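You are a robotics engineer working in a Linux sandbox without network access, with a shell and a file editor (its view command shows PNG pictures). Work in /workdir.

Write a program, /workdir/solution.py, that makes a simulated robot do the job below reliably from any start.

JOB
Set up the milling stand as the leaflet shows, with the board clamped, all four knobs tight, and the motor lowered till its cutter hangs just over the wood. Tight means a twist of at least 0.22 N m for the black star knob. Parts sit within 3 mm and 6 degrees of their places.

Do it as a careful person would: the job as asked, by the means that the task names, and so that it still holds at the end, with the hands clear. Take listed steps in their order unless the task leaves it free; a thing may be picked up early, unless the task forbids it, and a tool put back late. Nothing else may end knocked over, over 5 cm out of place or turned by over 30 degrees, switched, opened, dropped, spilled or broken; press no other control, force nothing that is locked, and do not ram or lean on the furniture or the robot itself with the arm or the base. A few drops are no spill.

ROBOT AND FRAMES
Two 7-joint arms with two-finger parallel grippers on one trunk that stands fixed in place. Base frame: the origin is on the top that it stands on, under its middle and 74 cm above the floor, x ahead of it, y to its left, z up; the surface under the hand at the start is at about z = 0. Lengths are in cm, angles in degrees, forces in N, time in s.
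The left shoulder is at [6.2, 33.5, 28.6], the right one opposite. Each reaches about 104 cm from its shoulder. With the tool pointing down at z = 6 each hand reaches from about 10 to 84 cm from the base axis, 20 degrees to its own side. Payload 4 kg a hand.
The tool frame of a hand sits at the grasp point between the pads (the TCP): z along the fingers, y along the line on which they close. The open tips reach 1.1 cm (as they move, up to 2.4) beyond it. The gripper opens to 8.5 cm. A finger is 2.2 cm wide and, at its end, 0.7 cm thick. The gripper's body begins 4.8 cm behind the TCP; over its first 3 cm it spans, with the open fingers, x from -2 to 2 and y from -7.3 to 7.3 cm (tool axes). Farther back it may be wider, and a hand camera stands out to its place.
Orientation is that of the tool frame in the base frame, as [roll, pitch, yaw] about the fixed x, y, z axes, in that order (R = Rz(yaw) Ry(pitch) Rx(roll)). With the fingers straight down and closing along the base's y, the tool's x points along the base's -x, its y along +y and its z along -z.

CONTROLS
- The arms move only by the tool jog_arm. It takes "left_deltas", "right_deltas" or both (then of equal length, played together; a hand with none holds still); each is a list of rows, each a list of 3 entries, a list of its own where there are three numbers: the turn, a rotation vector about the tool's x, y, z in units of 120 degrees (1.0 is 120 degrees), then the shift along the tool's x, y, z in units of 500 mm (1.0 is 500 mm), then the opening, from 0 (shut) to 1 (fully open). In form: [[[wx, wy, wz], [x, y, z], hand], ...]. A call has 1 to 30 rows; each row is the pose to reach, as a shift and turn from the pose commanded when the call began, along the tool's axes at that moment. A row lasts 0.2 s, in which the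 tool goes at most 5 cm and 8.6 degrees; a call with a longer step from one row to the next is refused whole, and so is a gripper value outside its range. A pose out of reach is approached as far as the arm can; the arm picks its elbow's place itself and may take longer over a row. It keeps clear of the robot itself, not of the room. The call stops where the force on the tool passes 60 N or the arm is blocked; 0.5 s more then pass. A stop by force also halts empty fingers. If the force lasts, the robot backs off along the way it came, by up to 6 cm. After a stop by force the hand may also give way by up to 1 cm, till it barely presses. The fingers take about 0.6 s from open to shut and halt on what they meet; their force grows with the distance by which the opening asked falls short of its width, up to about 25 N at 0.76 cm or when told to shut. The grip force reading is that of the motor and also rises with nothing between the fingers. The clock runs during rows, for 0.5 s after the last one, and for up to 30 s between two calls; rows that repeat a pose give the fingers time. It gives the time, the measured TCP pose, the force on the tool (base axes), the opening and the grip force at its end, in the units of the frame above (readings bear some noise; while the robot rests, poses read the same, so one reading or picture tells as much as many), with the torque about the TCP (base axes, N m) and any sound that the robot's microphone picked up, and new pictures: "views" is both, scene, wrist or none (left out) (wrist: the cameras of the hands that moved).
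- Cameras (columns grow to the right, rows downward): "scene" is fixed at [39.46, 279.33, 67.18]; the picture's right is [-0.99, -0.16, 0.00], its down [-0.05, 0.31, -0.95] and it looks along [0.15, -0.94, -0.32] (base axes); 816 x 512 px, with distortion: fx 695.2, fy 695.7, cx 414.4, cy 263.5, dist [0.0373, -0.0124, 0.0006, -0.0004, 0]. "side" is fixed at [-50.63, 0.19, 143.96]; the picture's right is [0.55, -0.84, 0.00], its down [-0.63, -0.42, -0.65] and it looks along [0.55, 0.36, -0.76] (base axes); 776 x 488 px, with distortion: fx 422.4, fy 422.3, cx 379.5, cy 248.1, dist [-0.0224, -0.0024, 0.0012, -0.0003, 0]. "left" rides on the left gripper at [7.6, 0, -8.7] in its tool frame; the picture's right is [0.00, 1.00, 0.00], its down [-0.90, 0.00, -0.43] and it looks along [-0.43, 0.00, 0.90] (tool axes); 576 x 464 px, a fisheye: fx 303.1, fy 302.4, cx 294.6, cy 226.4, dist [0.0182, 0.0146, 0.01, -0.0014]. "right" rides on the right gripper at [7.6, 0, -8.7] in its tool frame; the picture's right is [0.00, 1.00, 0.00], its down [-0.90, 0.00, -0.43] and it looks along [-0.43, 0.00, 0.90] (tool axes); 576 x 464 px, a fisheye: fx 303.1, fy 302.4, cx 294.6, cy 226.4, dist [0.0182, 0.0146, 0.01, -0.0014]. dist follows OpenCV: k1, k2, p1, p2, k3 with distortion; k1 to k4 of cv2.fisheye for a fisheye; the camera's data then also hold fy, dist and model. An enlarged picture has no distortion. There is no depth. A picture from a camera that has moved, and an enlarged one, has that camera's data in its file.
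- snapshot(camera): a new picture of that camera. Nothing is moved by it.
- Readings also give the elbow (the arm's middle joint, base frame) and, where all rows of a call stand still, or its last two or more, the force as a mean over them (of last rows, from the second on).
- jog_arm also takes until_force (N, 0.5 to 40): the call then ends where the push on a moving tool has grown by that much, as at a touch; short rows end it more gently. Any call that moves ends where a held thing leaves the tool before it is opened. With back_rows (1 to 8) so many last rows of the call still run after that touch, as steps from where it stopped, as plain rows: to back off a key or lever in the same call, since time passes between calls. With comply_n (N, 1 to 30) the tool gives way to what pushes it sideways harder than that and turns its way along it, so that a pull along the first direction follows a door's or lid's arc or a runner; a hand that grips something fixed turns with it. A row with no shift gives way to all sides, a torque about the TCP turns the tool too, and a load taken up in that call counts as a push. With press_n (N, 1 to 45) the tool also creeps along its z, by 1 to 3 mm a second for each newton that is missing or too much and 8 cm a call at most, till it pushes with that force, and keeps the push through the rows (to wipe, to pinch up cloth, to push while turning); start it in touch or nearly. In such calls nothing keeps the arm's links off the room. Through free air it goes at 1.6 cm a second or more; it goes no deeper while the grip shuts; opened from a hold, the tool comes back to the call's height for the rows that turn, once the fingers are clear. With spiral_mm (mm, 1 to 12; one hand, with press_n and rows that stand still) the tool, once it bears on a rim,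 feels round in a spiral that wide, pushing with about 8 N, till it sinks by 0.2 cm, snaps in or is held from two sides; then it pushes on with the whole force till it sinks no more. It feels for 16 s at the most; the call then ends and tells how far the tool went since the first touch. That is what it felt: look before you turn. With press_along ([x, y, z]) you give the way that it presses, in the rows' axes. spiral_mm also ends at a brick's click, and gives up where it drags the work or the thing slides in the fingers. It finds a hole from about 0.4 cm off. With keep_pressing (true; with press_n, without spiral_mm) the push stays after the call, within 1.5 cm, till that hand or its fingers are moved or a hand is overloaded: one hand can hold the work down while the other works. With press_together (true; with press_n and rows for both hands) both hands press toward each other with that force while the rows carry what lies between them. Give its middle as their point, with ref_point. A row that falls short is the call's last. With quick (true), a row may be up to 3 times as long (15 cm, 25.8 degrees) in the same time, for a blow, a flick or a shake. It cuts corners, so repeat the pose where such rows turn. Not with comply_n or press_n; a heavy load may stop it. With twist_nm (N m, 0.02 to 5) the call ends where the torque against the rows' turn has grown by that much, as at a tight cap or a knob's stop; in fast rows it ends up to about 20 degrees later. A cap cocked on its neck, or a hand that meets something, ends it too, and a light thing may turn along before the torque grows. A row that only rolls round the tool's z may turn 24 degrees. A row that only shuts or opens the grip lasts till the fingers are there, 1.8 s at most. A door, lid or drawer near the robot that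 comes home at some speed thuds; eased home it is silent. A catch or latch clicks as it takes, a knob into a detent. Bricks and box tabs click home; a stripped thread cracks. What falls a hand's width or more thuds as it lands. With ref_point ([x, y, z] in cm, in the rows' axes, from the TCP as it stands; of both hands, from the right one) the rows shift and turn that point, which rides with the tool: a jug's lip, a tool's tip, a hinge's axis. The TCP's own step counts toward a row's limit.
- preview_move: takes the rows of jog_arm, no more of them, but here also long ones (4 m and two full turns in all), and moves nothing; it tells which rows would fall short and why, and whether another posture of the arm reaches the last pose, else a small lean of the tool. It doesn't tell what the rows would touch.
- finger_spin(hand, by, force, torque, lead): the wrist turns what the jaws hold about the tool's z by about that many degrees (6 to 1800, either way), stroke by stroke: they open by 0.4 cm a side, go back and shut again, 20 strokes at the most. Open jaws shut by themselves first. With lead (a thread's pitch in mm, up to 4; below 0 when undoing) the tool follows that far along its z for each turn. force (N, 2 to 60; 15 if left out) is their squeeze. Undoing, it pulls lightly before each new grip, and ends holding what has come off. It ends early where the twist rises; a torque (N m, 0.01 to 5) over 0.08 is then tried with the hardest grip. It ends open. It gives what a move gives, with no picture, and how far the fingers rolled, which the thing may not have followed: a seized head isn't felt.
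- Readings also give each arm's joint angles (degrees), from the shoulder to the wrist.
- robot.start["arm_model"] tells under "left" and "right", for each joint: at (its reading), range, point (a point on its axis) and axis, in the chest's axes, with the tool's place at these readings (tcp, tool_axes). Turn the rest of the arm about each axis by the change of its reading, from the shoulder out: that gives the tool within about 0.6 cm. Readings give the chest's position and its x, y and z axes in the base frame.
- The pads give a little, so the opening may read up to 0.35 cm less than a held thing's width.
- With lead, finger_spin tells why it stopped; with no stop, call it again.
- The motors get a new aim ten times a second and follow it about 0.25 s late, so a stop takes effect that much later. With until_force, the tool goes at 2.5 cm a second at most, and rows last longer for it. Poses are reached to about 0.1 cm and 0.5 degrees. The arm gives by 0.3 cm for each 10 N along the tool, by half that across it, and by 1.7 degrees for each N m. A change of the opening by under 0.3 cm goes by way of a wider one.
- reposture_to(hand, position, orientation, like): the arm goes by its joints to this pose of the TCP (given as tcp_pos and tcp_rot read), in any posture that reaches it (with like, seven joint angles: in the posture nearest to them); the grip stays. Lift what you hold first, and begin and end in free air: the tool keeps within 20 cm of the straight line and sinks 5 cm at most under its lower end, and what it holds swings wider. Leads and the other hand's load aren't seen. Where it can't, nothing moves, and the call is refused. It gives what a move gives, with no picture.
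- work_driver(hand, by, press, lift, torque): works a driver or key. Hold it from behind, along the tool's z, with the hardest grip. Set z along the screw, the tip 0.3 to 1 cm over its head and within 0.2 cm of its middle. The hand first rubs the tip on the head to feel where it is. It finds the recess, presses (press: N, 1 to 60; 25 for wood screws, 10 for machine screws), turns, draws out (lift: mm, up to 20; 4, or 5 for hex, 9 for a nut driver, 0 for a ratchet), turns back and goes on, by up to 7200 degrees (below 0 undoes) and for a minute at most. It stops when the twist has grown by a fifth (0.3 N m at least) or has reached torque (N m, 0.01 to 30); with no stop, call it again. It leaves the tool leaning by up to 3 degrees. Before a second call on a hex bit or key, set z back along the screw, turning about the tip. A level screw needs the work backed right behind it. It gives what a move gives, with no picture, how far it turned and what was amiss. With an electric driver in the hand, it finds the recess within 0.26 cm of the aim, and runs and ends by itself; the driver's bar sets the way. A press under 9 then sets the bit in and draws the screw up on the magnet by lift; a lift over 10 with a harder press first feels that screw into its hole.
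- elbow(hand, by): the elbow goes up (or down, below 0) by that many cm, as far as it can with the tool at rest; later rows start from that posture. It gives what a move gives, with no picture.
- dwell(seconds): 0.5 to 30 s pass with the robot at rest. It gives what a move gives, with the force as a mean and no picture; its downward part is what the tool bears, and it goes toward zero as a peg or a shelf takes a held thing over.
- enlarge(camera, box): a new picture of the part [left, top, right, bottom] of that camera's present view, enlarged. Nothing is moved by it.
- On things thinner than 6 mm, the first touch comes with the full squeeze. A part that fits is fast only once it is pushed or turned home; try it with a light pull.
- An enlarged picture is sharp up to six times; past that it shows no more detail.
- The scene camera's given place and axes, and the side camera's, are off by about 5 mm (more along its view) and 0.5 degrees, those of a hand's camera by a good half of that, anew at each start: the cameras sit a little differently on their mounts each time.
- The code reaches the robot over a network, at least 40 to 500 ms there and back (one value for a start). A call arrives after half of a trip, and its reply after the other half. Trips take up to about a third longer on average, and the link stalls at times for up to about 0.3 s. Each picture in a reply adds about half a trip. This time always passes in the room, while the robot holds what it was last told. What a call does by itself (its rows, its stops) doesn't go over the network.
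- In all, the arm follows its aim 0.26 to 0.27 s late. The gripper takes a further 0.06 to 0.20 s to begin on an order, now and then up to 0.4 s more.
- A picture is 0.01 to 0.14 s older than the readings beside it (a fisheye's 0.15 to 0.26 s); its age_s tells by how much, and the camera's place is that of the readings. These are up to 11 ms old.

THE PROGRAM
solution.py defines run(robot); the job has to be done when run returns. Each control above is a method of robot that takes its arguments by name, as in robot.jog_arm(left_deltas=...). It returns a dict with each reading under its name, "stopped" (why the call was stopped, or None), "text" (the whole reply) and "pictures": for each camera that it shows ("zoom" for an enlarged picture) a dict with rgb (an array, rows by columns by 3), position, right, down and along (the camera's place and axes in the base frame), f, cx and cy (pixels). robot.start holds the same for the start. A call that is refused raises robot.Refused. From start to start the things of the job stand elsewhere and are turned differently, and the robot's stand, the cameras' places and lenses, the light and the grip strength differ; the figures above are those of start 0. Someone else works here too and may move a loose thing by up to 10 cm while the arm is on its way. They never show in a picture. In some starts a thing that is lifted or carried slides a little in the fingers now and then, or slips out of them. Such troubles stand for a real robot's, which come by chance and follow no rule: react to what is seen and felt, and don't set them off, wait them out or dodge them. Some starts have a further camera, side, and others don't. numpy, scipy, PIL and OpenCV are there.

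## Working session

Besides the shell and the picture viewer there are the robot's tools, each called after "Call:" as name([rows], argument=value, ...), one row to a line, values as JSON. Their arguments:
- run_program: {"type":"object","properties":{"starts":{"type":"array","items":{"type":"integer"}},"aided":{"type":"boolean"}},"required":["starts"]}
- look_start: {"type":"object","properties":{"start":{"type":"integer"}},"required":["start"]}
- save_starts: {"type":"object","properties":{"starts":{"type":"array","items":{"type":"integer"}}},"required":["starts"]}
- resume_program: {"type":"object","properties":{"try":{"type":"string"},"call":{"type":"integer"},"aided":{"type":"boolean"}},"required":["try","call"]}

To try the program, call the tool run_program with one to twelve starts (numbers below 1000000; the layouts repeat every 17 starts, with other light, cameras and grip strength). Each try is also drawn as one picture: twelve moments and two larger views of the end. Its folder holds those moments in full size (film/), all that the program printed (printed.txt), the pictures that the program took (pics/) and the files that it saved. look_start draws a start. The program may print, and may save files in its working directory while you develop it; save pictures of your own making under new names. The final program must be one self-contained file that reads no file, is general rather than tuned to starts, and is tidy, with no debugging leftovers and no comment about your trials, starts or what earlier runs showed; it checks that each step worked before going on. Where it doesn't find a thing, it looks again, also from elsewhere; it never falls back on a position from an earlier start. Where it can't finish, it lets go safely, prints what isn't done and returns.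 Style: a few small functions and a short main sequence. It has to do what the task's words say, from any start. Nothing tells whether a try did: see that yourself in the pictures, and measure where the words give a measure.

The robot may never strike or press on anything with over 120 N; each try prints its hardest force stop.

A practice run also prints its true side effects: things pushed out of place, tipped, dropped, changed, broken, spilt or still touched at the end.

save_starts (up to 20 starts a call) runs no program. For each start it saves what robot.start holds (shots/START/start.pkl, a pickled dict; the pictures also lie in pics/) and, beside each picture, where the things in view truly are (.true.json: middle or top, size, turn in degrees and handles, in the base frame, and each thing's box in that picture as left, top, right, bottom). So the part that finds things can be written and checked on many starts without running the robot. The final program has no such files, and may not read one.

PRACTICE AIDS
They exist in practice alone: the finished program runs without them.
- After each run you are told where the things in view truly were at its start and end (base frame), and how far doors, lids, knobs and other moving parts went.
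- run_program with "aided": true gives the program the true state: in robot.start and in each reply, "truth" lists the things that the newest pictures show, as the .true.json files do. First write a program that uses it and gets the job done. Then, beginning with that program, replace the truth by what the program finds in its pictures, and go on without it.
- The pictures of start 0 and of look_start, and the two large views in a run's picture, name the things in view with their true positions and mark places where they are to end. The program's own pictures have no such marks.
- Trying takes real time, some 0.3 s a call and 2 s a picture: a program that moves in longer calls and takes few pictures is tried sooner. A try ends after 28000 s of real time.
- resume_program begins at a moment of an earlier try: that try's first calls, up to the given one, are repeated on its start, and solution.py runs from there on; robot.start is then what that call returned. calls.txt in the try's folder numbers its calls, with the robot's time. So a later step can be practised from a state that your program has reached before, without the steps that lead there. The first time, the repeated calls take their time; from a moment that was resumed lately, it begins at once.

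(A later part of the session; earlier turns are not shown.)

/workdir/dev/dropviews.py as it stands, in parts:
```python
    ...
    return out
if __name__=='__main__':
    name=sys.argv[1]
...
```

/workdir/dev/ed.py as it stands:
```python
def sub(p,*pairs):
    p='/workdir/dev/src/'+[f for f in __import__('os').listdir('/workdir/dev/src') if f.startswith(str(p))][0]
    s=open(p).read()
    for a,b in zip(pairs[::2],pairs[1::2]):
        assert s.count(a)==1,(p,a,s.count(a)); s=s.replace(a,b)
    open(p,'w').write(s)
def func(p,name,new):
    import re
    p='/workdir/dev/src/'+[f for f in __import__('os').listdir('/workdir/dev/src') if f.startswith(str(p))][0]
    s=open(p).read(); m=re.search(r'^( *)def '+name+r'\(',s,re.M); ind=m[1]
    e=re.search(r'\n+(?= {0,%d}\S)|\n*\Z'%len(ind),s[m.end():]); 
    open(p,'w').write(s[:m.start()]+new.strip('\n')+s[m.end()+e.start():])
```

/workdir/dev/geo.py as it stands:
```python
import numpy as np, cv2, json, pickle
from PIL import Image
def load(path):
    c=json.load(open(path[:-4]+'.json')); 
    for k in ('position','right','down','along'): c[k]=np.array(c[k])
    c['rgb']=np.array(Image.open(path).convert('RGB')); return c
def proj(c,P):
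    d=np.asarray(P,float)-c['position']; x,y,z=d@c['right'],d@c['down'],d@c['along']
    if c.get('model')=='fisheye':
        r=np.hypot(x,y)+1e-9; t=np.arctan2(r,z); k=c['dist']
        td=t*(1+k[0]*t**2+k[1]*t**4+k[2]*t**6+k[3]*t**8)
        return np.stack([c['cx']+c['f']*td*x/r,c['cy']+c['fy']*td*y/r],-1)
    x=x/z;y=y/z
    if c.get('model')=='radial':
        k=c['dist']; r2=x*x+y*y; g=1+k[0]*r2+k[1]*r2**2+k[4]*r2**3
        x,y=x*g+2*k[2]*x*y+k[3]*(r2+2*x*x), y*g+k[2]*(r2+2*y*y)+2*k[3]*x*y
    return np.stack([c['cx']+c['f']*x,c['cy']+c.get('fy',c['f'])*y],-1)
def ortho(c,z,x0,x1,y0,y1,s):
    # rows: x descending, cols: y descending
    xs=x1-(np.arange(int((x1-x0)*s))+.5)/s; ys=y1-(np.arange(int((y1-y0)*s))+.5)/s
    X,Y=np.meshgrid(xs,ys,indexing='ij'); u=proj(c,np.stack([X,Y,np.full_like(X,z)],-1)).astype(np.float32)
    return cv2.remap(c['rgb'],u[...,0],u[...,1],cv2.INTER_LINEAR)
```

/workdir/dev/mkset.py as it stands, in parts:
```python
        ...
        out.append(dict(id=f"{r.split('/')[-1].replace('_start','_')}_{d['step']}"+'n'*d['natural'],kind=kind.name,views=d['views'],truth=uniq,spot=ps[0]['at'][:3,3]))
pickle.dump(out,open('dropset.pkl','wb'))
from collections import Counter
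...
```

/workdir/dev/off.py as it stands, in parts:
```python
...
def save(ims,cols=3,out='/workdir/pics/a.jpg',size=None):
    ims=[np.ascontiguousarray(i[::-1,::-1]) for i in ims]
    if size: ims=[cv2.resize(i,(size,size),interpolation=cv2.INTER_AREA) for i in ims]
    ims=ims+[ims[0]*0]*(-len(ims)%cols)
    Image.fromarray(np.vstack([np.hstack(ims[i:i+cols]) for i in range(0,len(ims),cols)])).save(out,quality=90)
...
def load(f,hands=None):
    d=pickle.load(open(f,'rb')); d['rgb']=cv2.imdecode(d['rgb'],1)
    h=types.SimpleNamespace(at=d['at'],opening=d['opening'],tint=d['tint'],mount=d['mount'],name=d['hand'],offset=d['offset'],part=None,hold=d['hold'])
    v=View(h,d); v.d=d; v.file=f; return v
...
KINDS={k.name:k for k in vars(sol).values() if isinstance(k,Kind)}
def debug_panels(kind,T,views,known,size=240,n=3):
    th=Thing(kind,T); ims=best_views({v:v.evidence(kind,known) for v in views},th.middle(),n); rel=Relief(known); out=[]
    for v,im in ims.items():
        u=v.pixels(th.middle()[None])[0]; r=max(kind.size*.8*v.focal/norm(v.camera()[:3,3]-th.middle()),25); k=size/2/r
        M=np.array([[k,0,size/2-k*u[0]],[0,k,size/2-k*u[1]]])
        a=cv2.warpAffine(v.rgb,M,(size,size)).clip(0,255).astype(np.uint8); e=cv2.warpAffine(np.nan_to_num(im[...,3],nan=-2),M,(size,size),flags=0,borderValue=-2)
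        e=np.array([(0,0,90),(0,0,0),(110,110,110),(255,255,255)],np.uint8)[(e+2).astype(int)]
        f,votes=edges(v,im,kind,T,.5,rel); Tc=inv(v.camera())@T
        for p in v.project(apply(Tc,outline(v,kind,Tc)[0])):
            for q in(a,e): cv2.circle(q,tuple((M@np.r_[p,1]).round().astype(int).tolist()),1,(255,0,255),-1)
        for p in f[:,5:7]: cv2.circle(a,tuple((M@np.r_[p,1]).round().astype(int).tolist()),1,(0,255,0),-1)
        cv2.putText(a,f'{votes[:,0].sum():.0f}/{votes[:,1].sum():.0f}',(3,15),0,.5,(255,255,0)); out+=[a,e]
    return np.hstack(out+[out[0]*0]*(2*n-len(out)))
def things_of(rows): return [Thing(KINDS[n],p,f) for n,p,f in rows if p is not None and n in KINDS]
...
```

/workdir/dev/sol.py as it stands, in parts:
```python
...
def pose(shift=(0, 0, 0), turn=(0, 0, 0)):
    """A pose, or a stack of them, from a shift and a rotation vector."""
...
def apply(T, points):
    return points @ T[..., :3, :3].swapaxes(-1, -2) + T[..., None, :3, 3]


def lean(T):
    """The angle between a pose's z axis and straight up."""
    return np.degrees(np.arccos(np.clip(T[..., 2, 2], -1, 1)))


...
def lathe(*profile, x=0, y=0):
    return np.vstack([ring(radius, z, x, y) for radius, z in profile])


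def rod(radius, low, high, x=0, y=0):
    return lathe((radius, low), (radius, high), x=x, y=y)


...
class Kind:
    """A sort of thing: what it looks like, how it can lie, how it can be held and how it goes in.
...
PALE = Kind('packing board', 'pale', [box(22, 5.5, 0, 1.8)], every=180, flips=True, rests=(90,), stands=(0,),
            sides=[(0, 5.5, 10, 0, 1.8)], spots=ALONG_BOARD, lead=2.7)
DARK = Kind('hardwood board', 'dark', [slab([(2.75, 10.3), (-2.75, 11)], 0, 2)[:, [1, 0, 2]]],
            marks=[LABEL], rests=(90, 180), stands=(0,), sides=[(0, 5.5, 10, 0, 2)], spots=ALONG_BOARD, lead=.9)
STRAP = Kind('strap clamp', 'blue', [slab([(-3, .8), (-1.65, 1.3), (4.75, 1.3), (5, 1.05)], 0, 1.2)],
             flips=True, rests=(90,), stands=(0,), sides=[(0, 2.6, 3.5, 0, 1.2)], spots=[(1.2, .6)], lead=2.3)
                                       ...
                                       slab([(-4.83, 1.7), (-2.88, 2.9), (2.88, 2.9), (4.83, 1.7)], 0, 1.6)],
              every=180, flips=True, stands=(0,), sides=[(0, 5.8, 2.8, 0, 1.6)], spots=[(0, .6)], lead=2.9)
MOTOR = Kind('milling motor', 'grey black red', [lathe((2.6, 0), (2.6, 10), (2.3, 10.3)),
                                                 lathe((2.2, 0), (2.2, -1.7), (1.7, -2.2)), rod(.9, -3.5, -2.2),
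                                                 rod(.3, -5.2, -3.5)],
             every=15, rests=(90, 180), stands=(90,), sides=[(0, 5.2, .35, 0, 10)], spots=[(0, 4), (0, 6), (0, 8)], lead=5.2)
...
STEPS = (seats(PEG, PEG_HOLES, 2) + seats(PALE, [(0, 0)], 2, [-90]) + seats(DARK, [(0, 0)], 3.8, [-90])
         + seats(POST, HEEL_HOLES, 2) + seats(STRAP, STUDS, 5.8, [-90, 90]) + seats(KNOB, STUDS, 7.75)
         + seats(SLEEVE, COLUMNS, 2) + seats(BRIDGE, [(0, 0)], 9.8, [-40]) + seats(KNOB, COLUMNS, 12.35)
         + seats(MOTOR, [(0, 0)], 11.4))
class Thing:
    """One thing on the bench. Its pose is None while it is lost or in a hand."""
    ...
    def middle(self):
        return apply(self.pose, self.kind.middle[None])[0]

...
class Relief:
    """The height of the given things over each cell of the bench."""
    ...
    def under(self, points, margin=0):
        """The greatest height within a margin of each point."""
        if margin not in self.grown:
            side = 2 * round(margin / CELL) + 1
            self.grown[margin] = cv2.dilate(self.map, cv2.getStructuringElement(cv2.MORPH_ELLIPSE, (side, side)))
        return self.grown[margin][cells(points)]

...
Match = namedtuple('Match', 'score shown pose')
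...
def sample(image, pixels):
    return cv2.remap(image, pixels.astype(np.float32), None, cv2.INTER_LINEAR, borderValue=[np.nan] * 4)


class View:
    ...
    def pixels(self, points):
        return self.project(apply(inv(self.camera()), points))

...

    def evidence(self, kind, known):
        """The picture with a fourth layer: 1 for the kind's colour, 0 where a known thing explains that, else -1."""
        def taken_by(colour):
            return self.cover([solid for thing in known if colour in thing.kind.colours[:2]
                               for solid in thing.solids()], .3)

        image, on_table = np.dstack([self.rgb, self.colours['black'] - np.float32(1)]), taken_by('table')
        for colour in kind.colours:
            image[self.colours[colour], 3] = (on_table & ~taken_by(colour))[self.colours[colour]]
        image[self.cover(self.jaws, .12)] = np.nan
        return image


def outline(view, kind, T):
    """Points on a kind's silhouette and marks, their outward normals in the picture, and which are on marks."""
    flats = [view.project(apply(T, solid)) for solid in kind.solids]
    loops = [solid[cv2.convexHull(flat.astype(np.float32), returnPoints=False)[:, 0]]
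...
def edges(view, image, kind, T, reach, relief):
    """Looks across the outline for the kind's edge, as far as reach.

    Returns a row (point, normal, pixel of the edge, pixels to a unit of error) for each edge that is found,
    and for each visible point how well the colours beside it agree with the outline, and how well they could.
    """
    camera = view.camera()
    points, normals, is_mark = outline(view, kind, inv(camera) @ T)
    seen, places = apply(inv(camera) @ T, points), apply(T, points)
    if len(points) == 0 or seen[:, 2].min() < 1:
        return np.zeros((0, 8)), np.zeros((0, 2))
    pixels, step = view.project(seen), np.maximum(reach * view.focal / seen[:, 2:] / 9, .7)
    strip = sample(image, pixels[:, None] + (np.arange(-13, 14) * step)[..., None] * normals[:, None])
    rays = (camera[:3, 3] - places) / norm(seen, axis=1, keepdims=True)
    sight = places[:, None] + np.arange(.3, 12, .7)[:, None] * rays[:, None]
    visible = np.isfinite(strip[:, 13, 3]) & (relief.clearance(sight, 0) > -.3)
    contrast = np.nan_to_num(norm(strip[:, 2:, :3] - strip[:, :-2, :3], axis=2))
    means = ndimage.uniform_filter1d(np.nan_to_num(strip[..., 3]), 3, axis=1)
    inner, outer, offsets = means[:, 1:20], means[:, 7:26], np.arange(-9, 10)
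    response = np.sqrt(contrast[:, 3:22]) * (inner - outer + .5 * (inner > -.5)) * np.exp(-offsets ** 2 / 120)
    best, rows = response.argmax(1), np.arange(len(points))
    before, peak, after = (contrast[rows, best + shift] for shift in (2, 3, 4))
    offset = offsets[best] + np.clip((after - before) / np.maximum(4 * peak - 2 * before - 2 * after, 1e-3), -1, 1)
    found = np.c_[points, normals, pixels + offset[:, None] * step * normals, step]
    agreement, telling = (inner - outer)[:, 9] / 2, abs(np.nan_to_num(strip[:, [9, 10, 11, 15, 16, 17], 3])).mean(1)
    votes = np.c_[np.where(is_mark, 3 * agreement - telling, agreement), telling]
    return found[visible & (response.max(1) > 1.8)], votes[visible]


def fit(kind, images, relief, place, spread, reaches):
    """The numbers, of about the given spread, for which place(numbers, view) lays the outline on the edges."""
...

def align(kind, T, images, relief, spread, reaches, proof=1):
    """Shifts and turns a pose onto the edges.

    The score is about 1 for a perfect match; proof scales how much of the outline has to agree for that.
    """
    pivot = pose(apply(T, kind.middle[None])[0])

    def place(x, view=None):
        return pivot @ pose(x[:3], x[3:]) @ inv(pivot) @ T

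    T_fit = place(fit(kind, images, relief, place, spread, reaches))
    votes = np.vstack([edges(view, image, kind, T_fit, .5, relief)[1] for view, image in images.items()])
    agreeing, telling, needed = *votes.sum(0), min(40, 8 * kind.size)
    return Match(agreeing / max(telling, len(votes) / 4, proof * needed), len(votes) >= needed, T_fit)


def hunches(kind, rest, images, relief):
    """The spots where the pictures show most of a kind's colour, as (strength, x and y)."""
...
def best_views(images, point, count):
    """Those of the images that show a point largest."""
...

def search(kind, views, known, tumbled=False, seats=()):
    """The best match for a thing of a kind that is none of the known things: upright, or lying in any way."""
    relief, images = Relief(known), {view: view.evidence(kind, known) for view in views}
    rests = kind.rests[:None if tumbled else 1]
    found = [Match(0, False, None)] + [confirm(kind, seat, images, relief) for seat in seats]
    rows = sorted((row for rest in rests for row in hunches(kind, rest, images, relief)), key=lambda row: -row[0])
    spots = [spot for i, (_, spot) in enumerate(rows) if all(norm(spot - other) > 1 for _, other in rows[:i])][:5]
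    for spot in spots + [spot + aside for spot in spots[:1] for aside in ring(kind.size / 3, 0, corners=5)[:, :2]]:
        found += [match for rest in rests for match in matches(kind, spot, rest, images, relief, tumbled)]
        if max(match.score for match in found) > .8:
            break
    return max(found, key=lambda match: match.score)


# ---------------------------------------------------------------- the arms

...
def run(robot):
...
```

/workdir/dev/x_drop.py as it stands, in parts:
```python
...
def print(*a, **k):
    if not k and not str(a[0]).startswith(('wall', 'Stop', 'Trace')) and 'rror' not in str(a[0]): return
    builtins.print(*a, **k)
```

View /workdir/pics/a.jpg

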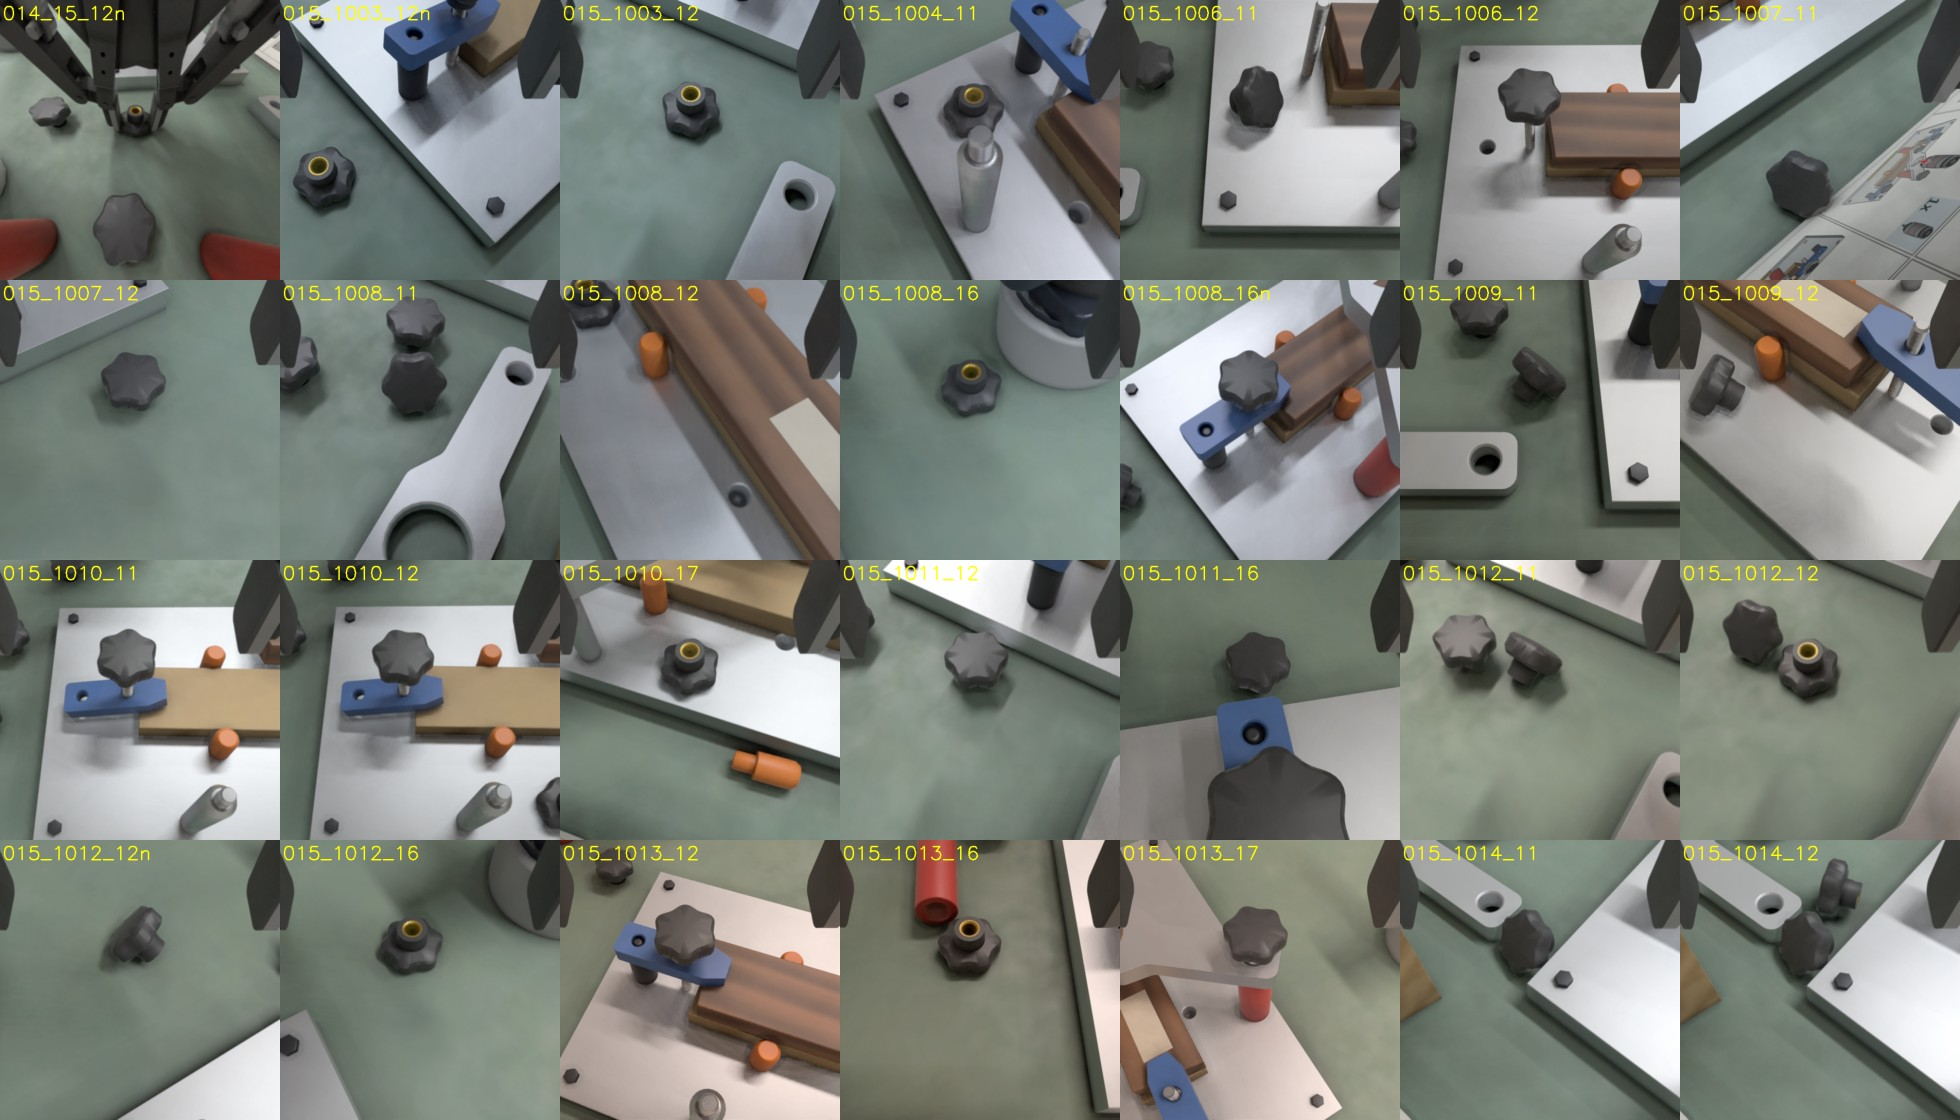

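```bash
cd /workdir/dev; export OMP_NUM_THREADS=1 OPENBLAS_NUM_THREADS=1; python3 - <<'EOF'
from ed import *
func(3,'evidence','''
    def evidence(self, kind, known):
        """The picture with a fourth layer: 1 for the kind's colour, 0 where a known thing explains that, else -1."""
        def taken_by(colour):
            solids = [solid for thing in known if colour in thing.kind.colours[:2] for solid in thing.solids()]
            high, low = ([solid for solid in solids if (solid[:, 2].max() > 2.1) == side] for side in (True, False))
            return self.cover(high, .3) | self.cover(low, .3) & ~(on_plate & (colour == 'grey'))

        on_plate = self.cover([solid for thing in known if thing.kind in (PALE, DARK, STRAP) for solid in thing.solids()], 0)
        on_plate = ndimage.binary_erosion(on_plate, iterations=4)
        image, on_table = np.dstack([self.rgb, self.colours['black'] - np.float32(1)]), taken_by('table')
        for colour in kind.colours:
            image[self.colours[colour], 3] = (on_table & ~taken_by(colour))[self.colours[colour]]
        image[self.cover(self.jaws, .12)] = np.nan
        return image
''')
sub(3,'''    agreement, telling = (inner - outer)[:, 9] / 2, abs(np.nan_to_num(strip[:, [9, 10, 11, 15, 16, 17], 3])).mean(1)
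    votes = np.c_[np.where(is_mark, 3 * agreement - telling, agreement), telling]
''','''    inside, outside = (abs(np.nan_to_num(strip[:, side, 3])).mean(1) for side in (slice(9, 12), slice(15, 18)))
    agreement, telling = (inner - outer)[:, 9] / 2, (inside + outside) / 2
    votes = np.c_[np.where(is_mark, 3 * agreement - telling, agreement), telling] * np.maximum(inside, outer[:, 9])[:, None]
''',
'''    pivot = pose(apply(T, kind.middle[None])[0])

    def place(x, view=None):
        return pivot @ pose(x[:3], x[3:]) @ inv(pivot) @ T

    T_fit = place(fit(kind, images, relief, place, spread, reaches))
    votes = np.vstack([edges(view, image, kind, T_fit, .5, relief)[1] for view, image in images.items()])
''','''    T_fit = nudged(kind, T, fit(kind, images, relief, lambda x, _: nudged(kind, T, x), spread, reaches))
    votes = np.vstack([edges(view, image, kind, T_fit, max(.5, kind.size / 35), relief)[1] for view, image in images.items()])
''',
'''def align(''','''def nudged(kind, T, steps):
    """A thing's pose after a shift and a turn about its middle."""
    pivot = pose(apply(T, kind.middle[None])[..., 0, :])
    return pivot @ pose(steps[..., :3], steps[..., 3:]) @ inv(pivot) @ T


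def align(''')
func(3,'matches','''
def guesses(kind, T, images, spread):
    """The few poses round T, each pointing another way, that best cover the kind's colour in all pictures."""
    random, poses, axis = np.random.default_rng(0), T[None], 2 if 0 < kind.every < 90 else 0
    points = random.choice(kind.points(), 60) * .95 + kind.middle * .05
    for scale, count in ((1, 12), (.3, 8), (.1, 3)):
        poses = nudged(kind, np.resize(poses, (2000, 4, 4)), random.normal(size=(2000, 6)) * spread * scale)
        cover = [sample(image[..., 3], view.pixels(apply(poses, points))) for view, image in images.items()]
        poses, kept = poses[np.argsort(-np.nansum(cover, (0, 2)))], []
        while len(poses) and len(kept) < count:
            kept.append(poses[0])
            poses = poses[poses[:, :3, axis] @ poses[0, :3, axis] < .9]
        poses = np.array(kept)
    return poses


def matches(kind, T, images, relief, tumbled):
    """Fits of a thing that rests about as at T. On uneven ground one that has tumbled may lean from that."""
    images = best_views(images, apply(T, kind.middle[None])[0], 3 + int(kind.size / 6))
    reaches, wide = np.geomspace(max(kind.size / 8, 1), .3, 5), kind.size / 3
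    for guess in guesses(kind, T, images, (wide, wide, 0, 0, 0, 120 * (kind.every > 0))):
        yield align(kind, guess, images, relief, (wide, wide, 0, 0, 0, 20), reaches)
    for guess in guesses(kind, T, images, (wide, wide, wide / 2, 25, 25, 90)) if tumbled else ():
        match = align(kind, guess, images, relief, (wide, wide, 2, 20, 20, 20), reaches)
        if np.ptp(relief.under(apply(match.pose, kind.points()), .4)) > .3:
            yield match._replace(score=match.score - .1)
''')
func(3,'search','''
def search(kind, views, known, tumbled=False, seats=()):
    """The best match for a thing of a kind that is none of the known things: upright, or lying in any way."""
    relief, images = Relief(known), {view: view.evidence(kind, known) for view in views}
    rests = kind.rests[:None if tumbled else 1]
    found = [Match(0, False, None)] + [match for seat in seats for match in matches(kind, seat, images, relief, tumbled)]
    rows = sorted((row for rest in rests for row in hunches(kind, rest, images, relief)), key=lambda row: -row[0])
    for spot in [spot for i, (_, spot) in enumerate(rows) if all(norm(spot - other) > 1 for _, other in rows[:i])][:5]:
        for rest in rests:
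            T = pose(np.r_[spot - apply(rest, kind.middle[None])[0, :2], relief.under(spot)]) @ rest
            found += matches(kind, T, images, relief, tumbled)
        if max(match.score for match in found) > .8:
            break
    return max(found, key=lambda match: match.score)
''')
EOF
cat > ev.py <<'EOF'
"""evaluate search on the drop set: ev.py pattern [nviews...]"""
from off import *
import re
S=pickle.load(open('dropset.pkl','rb'))
def seat_of(o,known): return known[1].pose@STEPS[int(re.sub(r'\D','',o['id'].split('_')[-1]))-1][1]
def setup(o,n):
    vs=[load(f) for f in o['views'][:n]]; return vs,[t for t in things_of(vs[-1].d['things']) if t.kind.colours]
def judge(o,m):
    kind=KINDS[o['kind']]
    if m.pose is None: return 'none'
    mid=Thing(kind,m.pose).middle(); ln=lean(m.pose); s=f'{m.score:.2f}/{ln:.0f}'
    if not o['truth']: return s+f' {mid.round(1).tolist()}'
    t=min(o['truth'],key=lambda t:norm(mid-t['centre'])); e=norm(mid-t['centre']); d=abs(ln-t['tilt'])
    if kind.flips: d=min(d,abs(180-ln-t['tilt']))
    return s+(' ok' if e<.4 and d<8 else f' e{e:.1f} t{t["tilt"]}')
def one(a):
    o,ns=a; out=[]; s=o['id'][4:]+' '+o['kind'].split()[-1][:4]
    for n in ns:
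        vs,known=setup(o,n); t0=time.process_time(); m=search(KINDS[o['kind']],vs,known,True,[seat_of(o,known)]); out.append(m)
        s+=f' | {judge(o,m)} {time.process_time()-t0:.0f}s'
    return o['id'],s,out
if __name__=='__main__':
    from multiprocessing import Pool
    ns=[int(a) for a in sys.argv[2:]] or [2,5]; res=[]
    sel=[o for o in S if re.search(sys.argv[1],o['id']+' '+o['kind']) and o['id'].startswith('015')]
    for o,(i,s,out) in zip(sel,Pool(2).imap(one,[(o,ns) for o in sel])):
        res.append((o,ns,out))
        if s.count(' ok')<len(ns) or min(m.score for m in out)<.6: print(s,flush=True)
    print(len(res),'cases'); pickle.dump(res,open('ev.pkl','wb'))
EOF
time python3 ev.py 'bridge|motor'
```

```text
multiprocessing.pool.RemoteTraceback: 
"""
Traceback (most recent call last):
  File "/workdir/dev/ev.py", line 20, in one
    s+=f' | {judge(o,m)} {time.process_time()-t0:.0f}s'
             ~~~~~^^^^^
  File "/workdir/dev/ev.py", line 14, in judge
    if kind.flips: d=min(d,abs(180-ln-t['tilt']))
       ^^^^^^^^^^
AttributeError: 'Kind' object has no attribute 'flips'. Did you mean: 'grips'?
"""

The above exception was the direct cause of the following exception:

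Traceback (most recent call last):
  File "/workdir/dev/ev.py", line 26, in <module>
    for o,(i,s,out) in zip(sel,Pool(2).imap(one,[(o,ns) for o in sel])):
                       ~~~^^^^^^^^^^^^^^^^^^^^^^^^^^^^^^^^^^^^^^^^^^^^^
AttributeError: 'Kind' object has no attribute 'flips'

real	0m3.364s
user	0m4.778s
sys	0m0.679s
```

```bash
cd /workdir/dev; export OMP_NUM_THREADS=1 OPENBLAS_NUM_THREADS=1; sed -i 's/if kind.flips:/if kind.likes[-1,2,2]<0:/' ev.py; time python3 ev.py 'bridge|motor'
```

```text
1008_18 moto | 0.58/90 e3.6 t89 9s | 0.46/90 ok 20s
1009_15 brid | 0.30/0 e3.3 t0 2s | 0.11/0 e8.9 t0 3s
1010_15 brid | 0.73/0 e1.5 t7 2s | 0.54/43 e19.6 t7 5s
1011_18 moto | 0.44/90 e0.4 t93 7s | 0.46/90 e0.4 t93 19s
1013_15 brid | 0.40/0 e13.6 t90 1s | 0.62/90 e6.8 t90 4s
1013_18 moto | 0.83/90 ok 2s | 0.59/90 ok 19s
1014_18 moto | 0.65/90 ok 9s | 0.54/90 ok 18s
10 cases
real	1m35.994s
user	2m50.814s
sys	0m4.784s
```

```bash
cd /workdir/dev; export OMP_NUM_THREADS=1 OPENBLAS_NUM_THREADS=1; cat > pan.py <<'EOF'
"""pan.py id[:stage] ... panels for results in ev.pkl"""
from ev import *
res=pickle.load(open('ev.pkl','rb')); rows=[]
size=int(__import__('os').environ.get('SZ',240))
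for a in sys.argv[1:]:
    i,_,k=a.partition(':'); k=int(k or -1)
    o,ns,out=[r for r in res if r[0]['id'].endswith(i)][0]; vs,known=setup(o,ns[k])
    im=debug_panels(KINDS[o['kind']],out[k].pose,vs,known,size); im=(255*(im/255.)**.75).astype(np.uint8)
    cv2.putText(im,a+' '+judge(o,out[k]),(5,size-8),0,.6,(255,255,0),2); rows.append(im)
Image.fromarray(np.vstack(rows)).save('/workdir/pics/a.jpg',quality=88)
EOF
SZ=300 python3 pan.py 1008_18 1011_18 1014_18 1010_15 1013_15
```

```text
(no output)
```

View /workdir/pics/a.jpg

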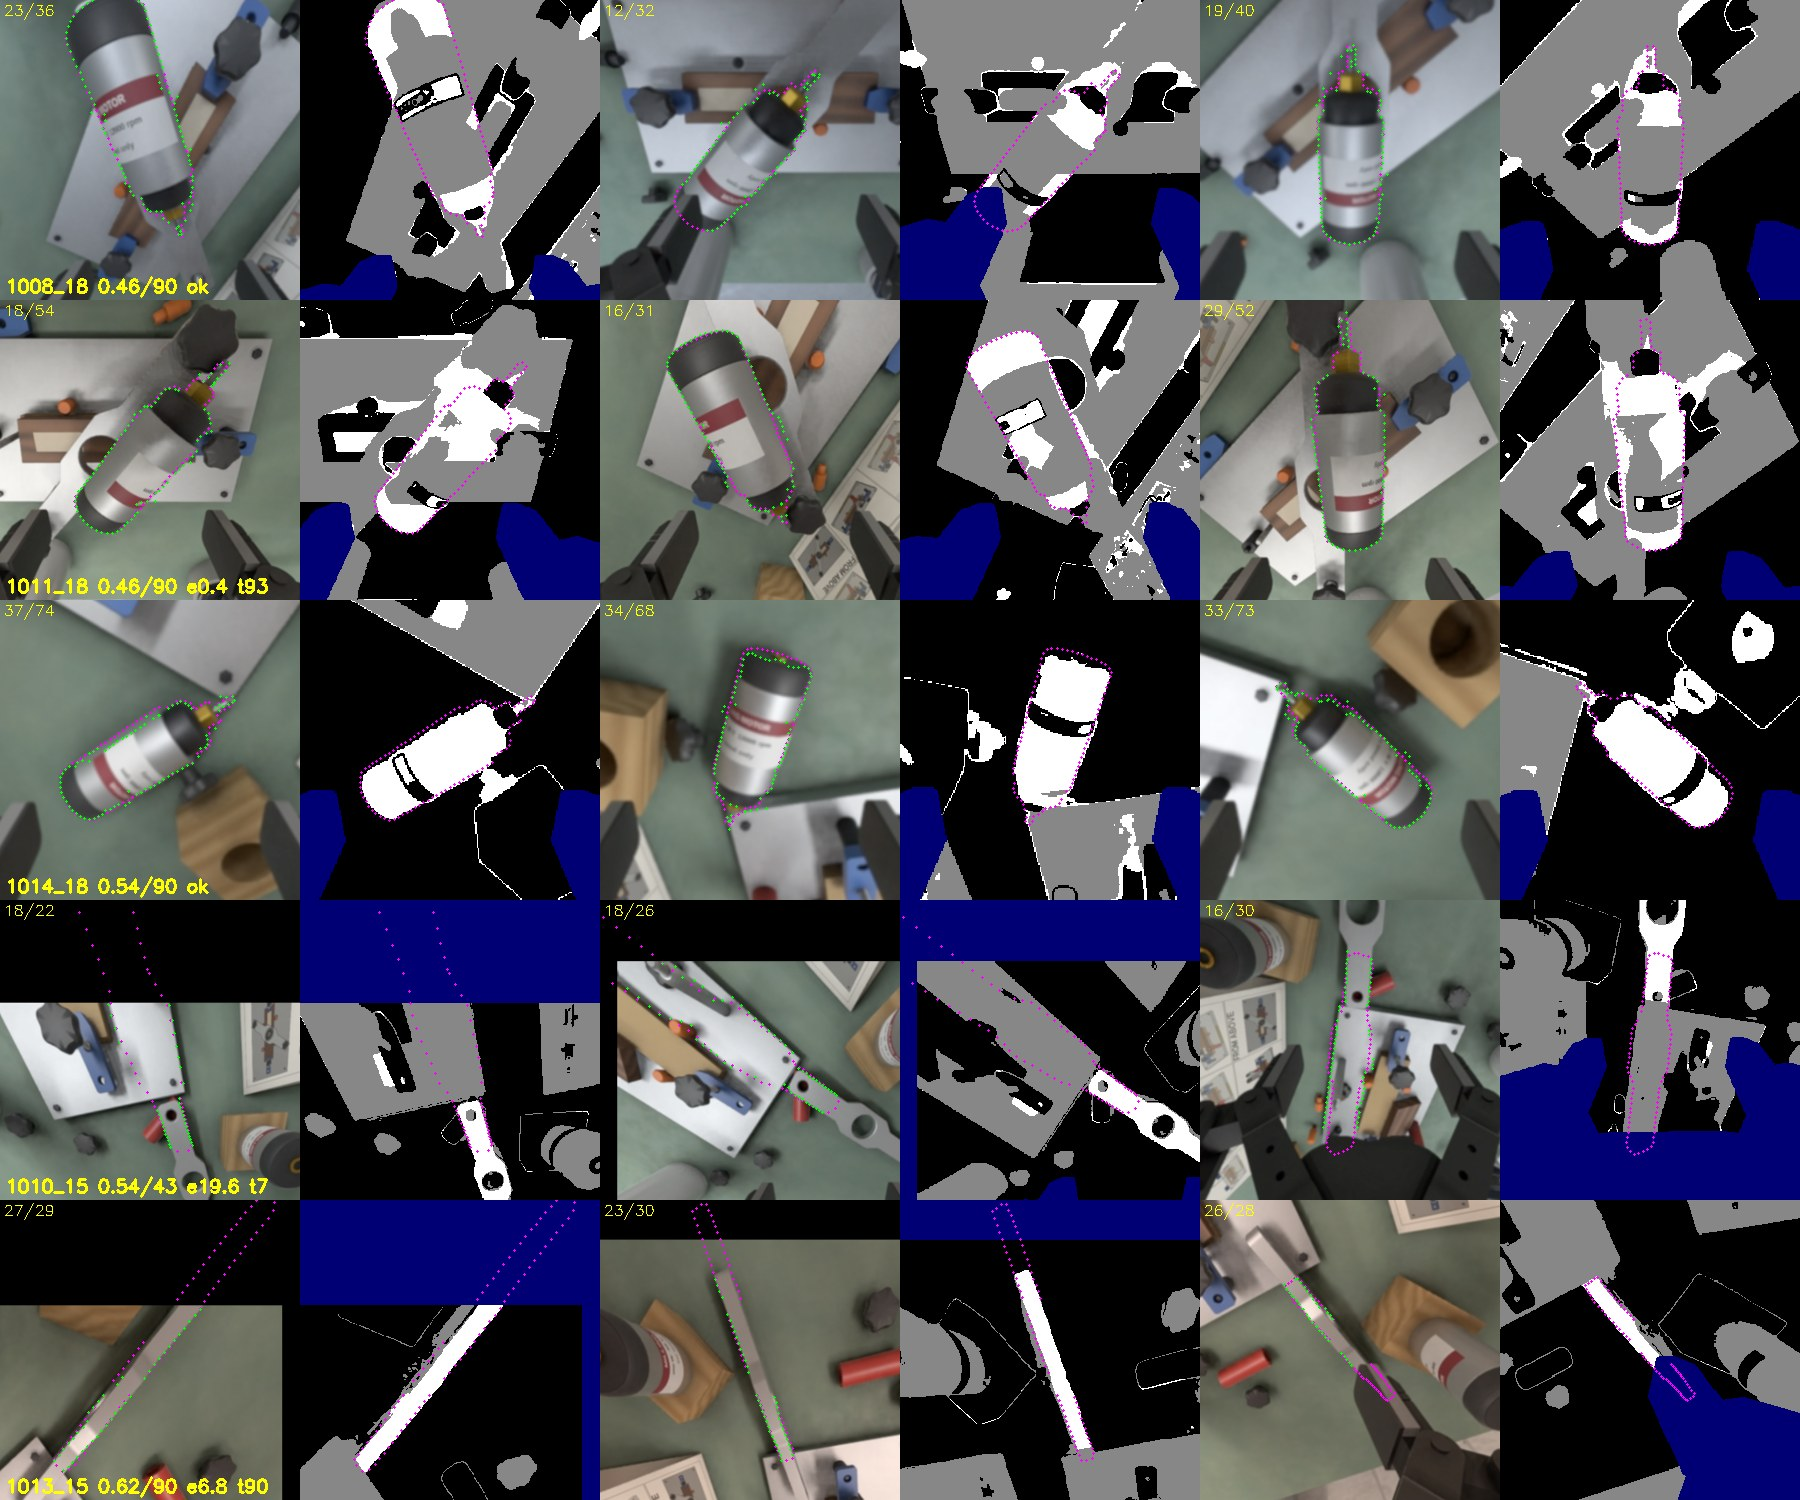

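```bash
cd /workdir/dev; export OMP_NUM_THREADS=1 OPENBLAS_NUM_THREADS=1; cat > t31.py <<'EOF'
from ev import *
res=pickle.load(open('ev.pkl','rb')); rows=[]
for i in ('1014_18','1013_18'):
    o,ns,out=[r for r in res if r[0]['id'].endswith(i)][0]; vs,known=setup(o,5); print(o['truth'], Thing(MOTOR,out[1].pose).middle())
    T=out[1].pose
    ims={v:v.evidence(MOTOR,known) for v in vs}
    m=align(MOTOR,T,ims,Relief(known),(2,2,2,10,10,10),(1,.5,.3,.2)); print(m.score,Thing(MOTOR,m.pose).middle(),lean(m.pose))
    im=debug_panels(MOTOR,m.pose,vs,known,600); rows.append(np.hstack([im[:,k*1200:k*1200+600] for k in range(3)]))
Image.fromarray((255*(np.vstack(rows)/255.)**.7).astype(np.uint8)).save('/workdir/pics/a.jpg',quality=88)
EOF
python3 t31.py
```

```text
[{'name': 'milling motor', 'centre': [38.0, -25.5, 2.6], 'size': [5.2, 5.2, 15.5], 'yaw': 154.0, 'tilt': 90, 'foot_top_z': [-1.1, 6.3]}] [ 38.09952991 -25.52240443   2.6       ]
0.5618881 [ 38.07432839 -25.51382711   2.76896227] 91.88333456068592
[{'name': 'milling motor', 'centre': [46.5, -25.4, 2.6], 'size': [5.2, 5.2, 15.5], 'yaw': 36.0, 'tilt': 90, 'foot_top_z': [-0.5, 5.8]}] [ 46.50505982 -25.32025788   2.6       ]
0.64187527 [ 46.51026731 -25.33678679   2.750876  ] 91.3303042212539
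```

View /workdir/pics/a.jpg

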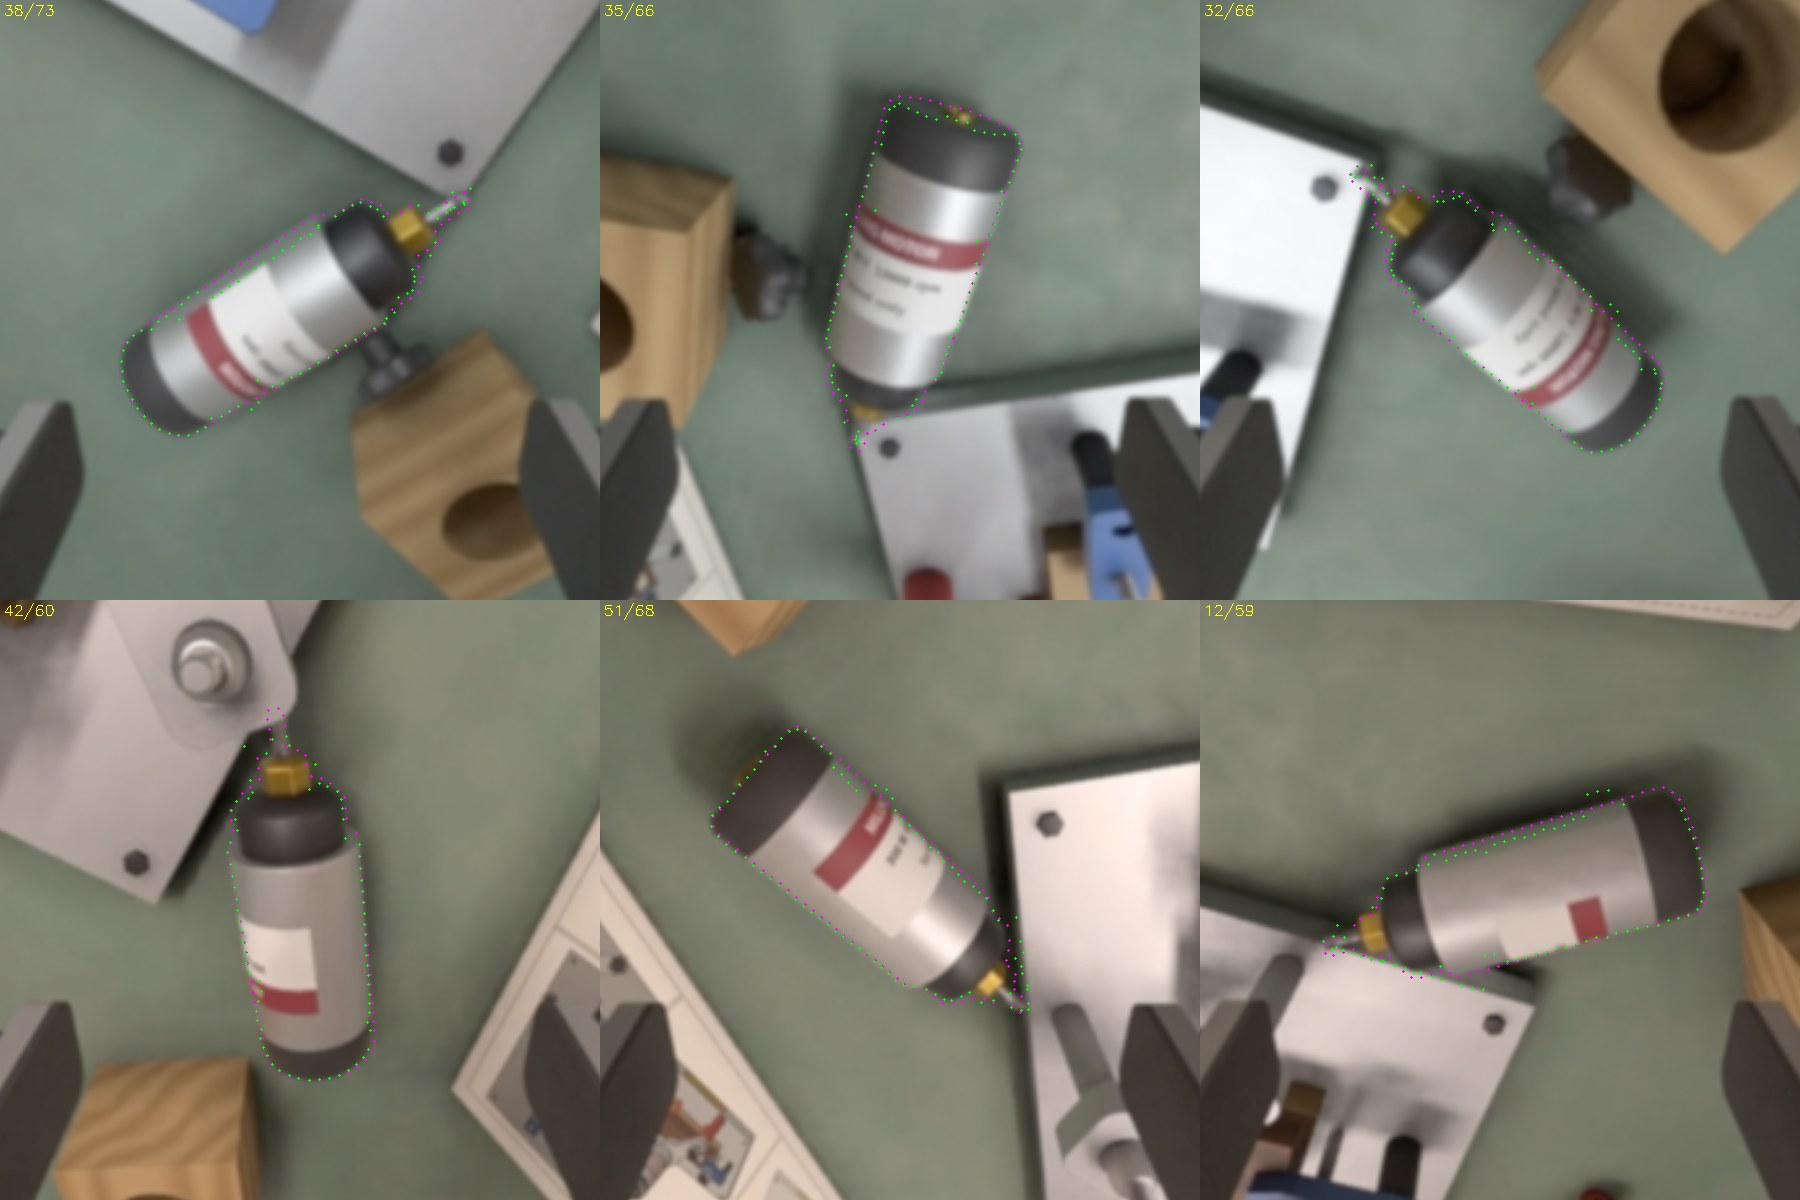

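```bash
cd /workdir/dev; export OMP_NUM_THREADS=1 OPENBLAS_NUM_THREADS=1; python3 - <<'EOF'
from ed import *
sub(2,'''MOTOR = Kind('milling motor', 'grey black red', [lathe((2.6, 0), (2.6, 10), (2.3, 10.3)),
                                                 lathe((2.2, 0), (2.2, -1.7), (1.7, -2.2)), rod(.9, -3.5, -2.2),
                                                 rod(.3, -5.2, -3.5)],''','''MOTOR = Kind('milling motor', 'grey black red dark orange',
             [lathe((2.5, 0), (2.6, 9.7), (2.3, 10.05), (.3, 10.3)), lathe((2.1, 0), (2.1, -1.5), (1.5, -2.2)),
              rod(.85, -3.5, -2.2), rod(.3, -5.2, -3.5)],''',
'''every=180, flips=True, stands=(0,), sides=[(0, 5.8''','''every=180, flips=True, rests=(90,), stands=(0,), sides=[(0, 5.8''')
sub(3,'kind.size / 35','kind.size / 22')
func(3,'guesses','''
def guesses(kind, starts, images, spread):
    """The few poses round the starts, each pointing another way, that best cover the kind's colour in all pictures."""
    random, poses, axis = np.random.default_rng(0), np.array(starts), 2 if 0 < kind.every < 90 else 0
    points = random.choice(kind.points(), 50) * .95 + kind.middle * .05
    for scale, count in ((1, 12), (.4, 10), (.15, 6), (.06, 3)):
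        steps = random.normal(size=(1500, 6)) * spread * scale
        poses = np.vstack([poses, nudged(kind, np.resize(poses, (1500, 4, 4)), steps)])
        cover = [sample(image[..., 3], view.pixels(apply(poses, points))) for view, image in images.items()]
        poses, kept = poses[np.argsort(-np.nansum(cover, (0, 2)))], []
        while len(poses) and len(kept) < count:
            kept.append(poses[0])
            poses = poses[poses[:, :3, axis] @ poses[0, :3, axis] < .9]
        poses = np.array(kept)
    return poses
''')
func(3,'matches','''
def matches(kind, T, images, relief, tumbled):
    """Fits of a thing that rests about as at T. On uneven ground one that has tumbled may lean from that."""
    images = best_views(images, apply(T, kind.middle[None])[0], 3 + int(kind.size / 6))
    reaches, wide = np.geomspace(max(kind.size / 8, 1), .3, 5), kind.size / 3
    level = guesses(kind, [T], images, (wide, wide, 0, 0, 0, 120 * (kind.every > 0)))
    for guess in level:
        yield align(kind, guess, images, relief, (wide, wide, 0, 0, 0, 20), reaches)
    for guess in guesses(kind, level, images, (wide / 2, wide / 2, wide / 2, 25, 25, 25)) if tumbled else ():
        match = align(kind, guess, images, relief, (wide, wide, 2, 20, 20, 20), reaches)
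        if np.ptp(relief.under(apply(match.pose, kind.points()), .4)) > .3:
            yield match._replace(score=match.score - .1)
''')
EOF
time python3 ev.py 'bridge|motor'; python3 - <<'EOF'
import cProfile,pstats
from ev import *
o=[o for o in S if o['id'].endswith('1011_18')][0]
cProfile.run('one((o,[5]))','/tmp/p'); pstats.Stats('/tmp/p').sort_stats('cumtime').print_stats(16)
EOF
```

```text
1008_18 moto | 0.53/90 e1.3 t89 7s | 0.54/90 ok 15s
1009_15 brid | 0.72/89 e18.2 t0 3s | 0.72/2 ok 3s
1010_15 brid | 0.90/0 e1.5 t7 3s | 0.76/138 e1.0 t7 6s
1011_18 moto | 0.30/90 e10.8 t93 7s | 0.28/38 e6.4 t93 17s
1013_15 brid | 1.00/90 ok 1s | 0.83/90 e4.7 t90 3s
10 cases
Tue Dec 22 03:32:49 2026    /tmp/p

         3365165 function calls (3365154 primitive calls) in 18.804 seconds

   Ordered by: cumulative time
   List reduced from 362 to 16 due to restriction <16>

   ncalls  tottime  percall  cumtime  percall filename:lineno(function)
        1    0.000    0.000   18.804   18.804 {built-in method builtins.exec}
        1    0.001    0.001   18.804   18.804 <string>:1(<module>)
        1    0.000    0.000   18.804   18.804 /workdir/dev/ev.py:16(one)
        1    0.001    0.001   17.714   17.714 /workdir/dev/sol.py:523(search)
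       90    0.002    0.000   17.185    0.191 /workdir/dev/sol.py:510(matches)
       74    0.008    0.000   10.851    0.147 /workdir/dev/sol.py:453(align)
       74    0.128    0.002    9.510    0.129 /workdir/dev/sol.py:425(fit)
     2220    0.959    0.000    7.920    0.004 /workdir/dev/sol.py:395(edges)
       32    0.122    0.004    6.301    0.197 /workdir/dev/sol.py:494(guesses)
     2220    1.351    0.001    4.647    0.002 /workdir/dev/sol.py:370(outline)
    11750    0.049    0.000    3.996    0.000 /workdir/dev/sol.py:339(pixels)
    68554    3.350    0.000    3.418    0.000 /workdir/dev/sol.py:51(apply)
    41055    2.398    0.000    2.969    0.000 /workdir/dev/sol.py:335(project)
     2200    0.148    0.000    2.302    0.001 /workdir/dev/sol.py:432(misfit)
    13052    0.245    0.000    1.999    0.000 /workdir/dev/sol.py:447(nudged)
    12850    0.013    0.000    1.699    0.000 /workdir/dev/sol.py:458(<lambda>)


real	1m16.630s
user	2m26.221s
sys	0m3.975s
```

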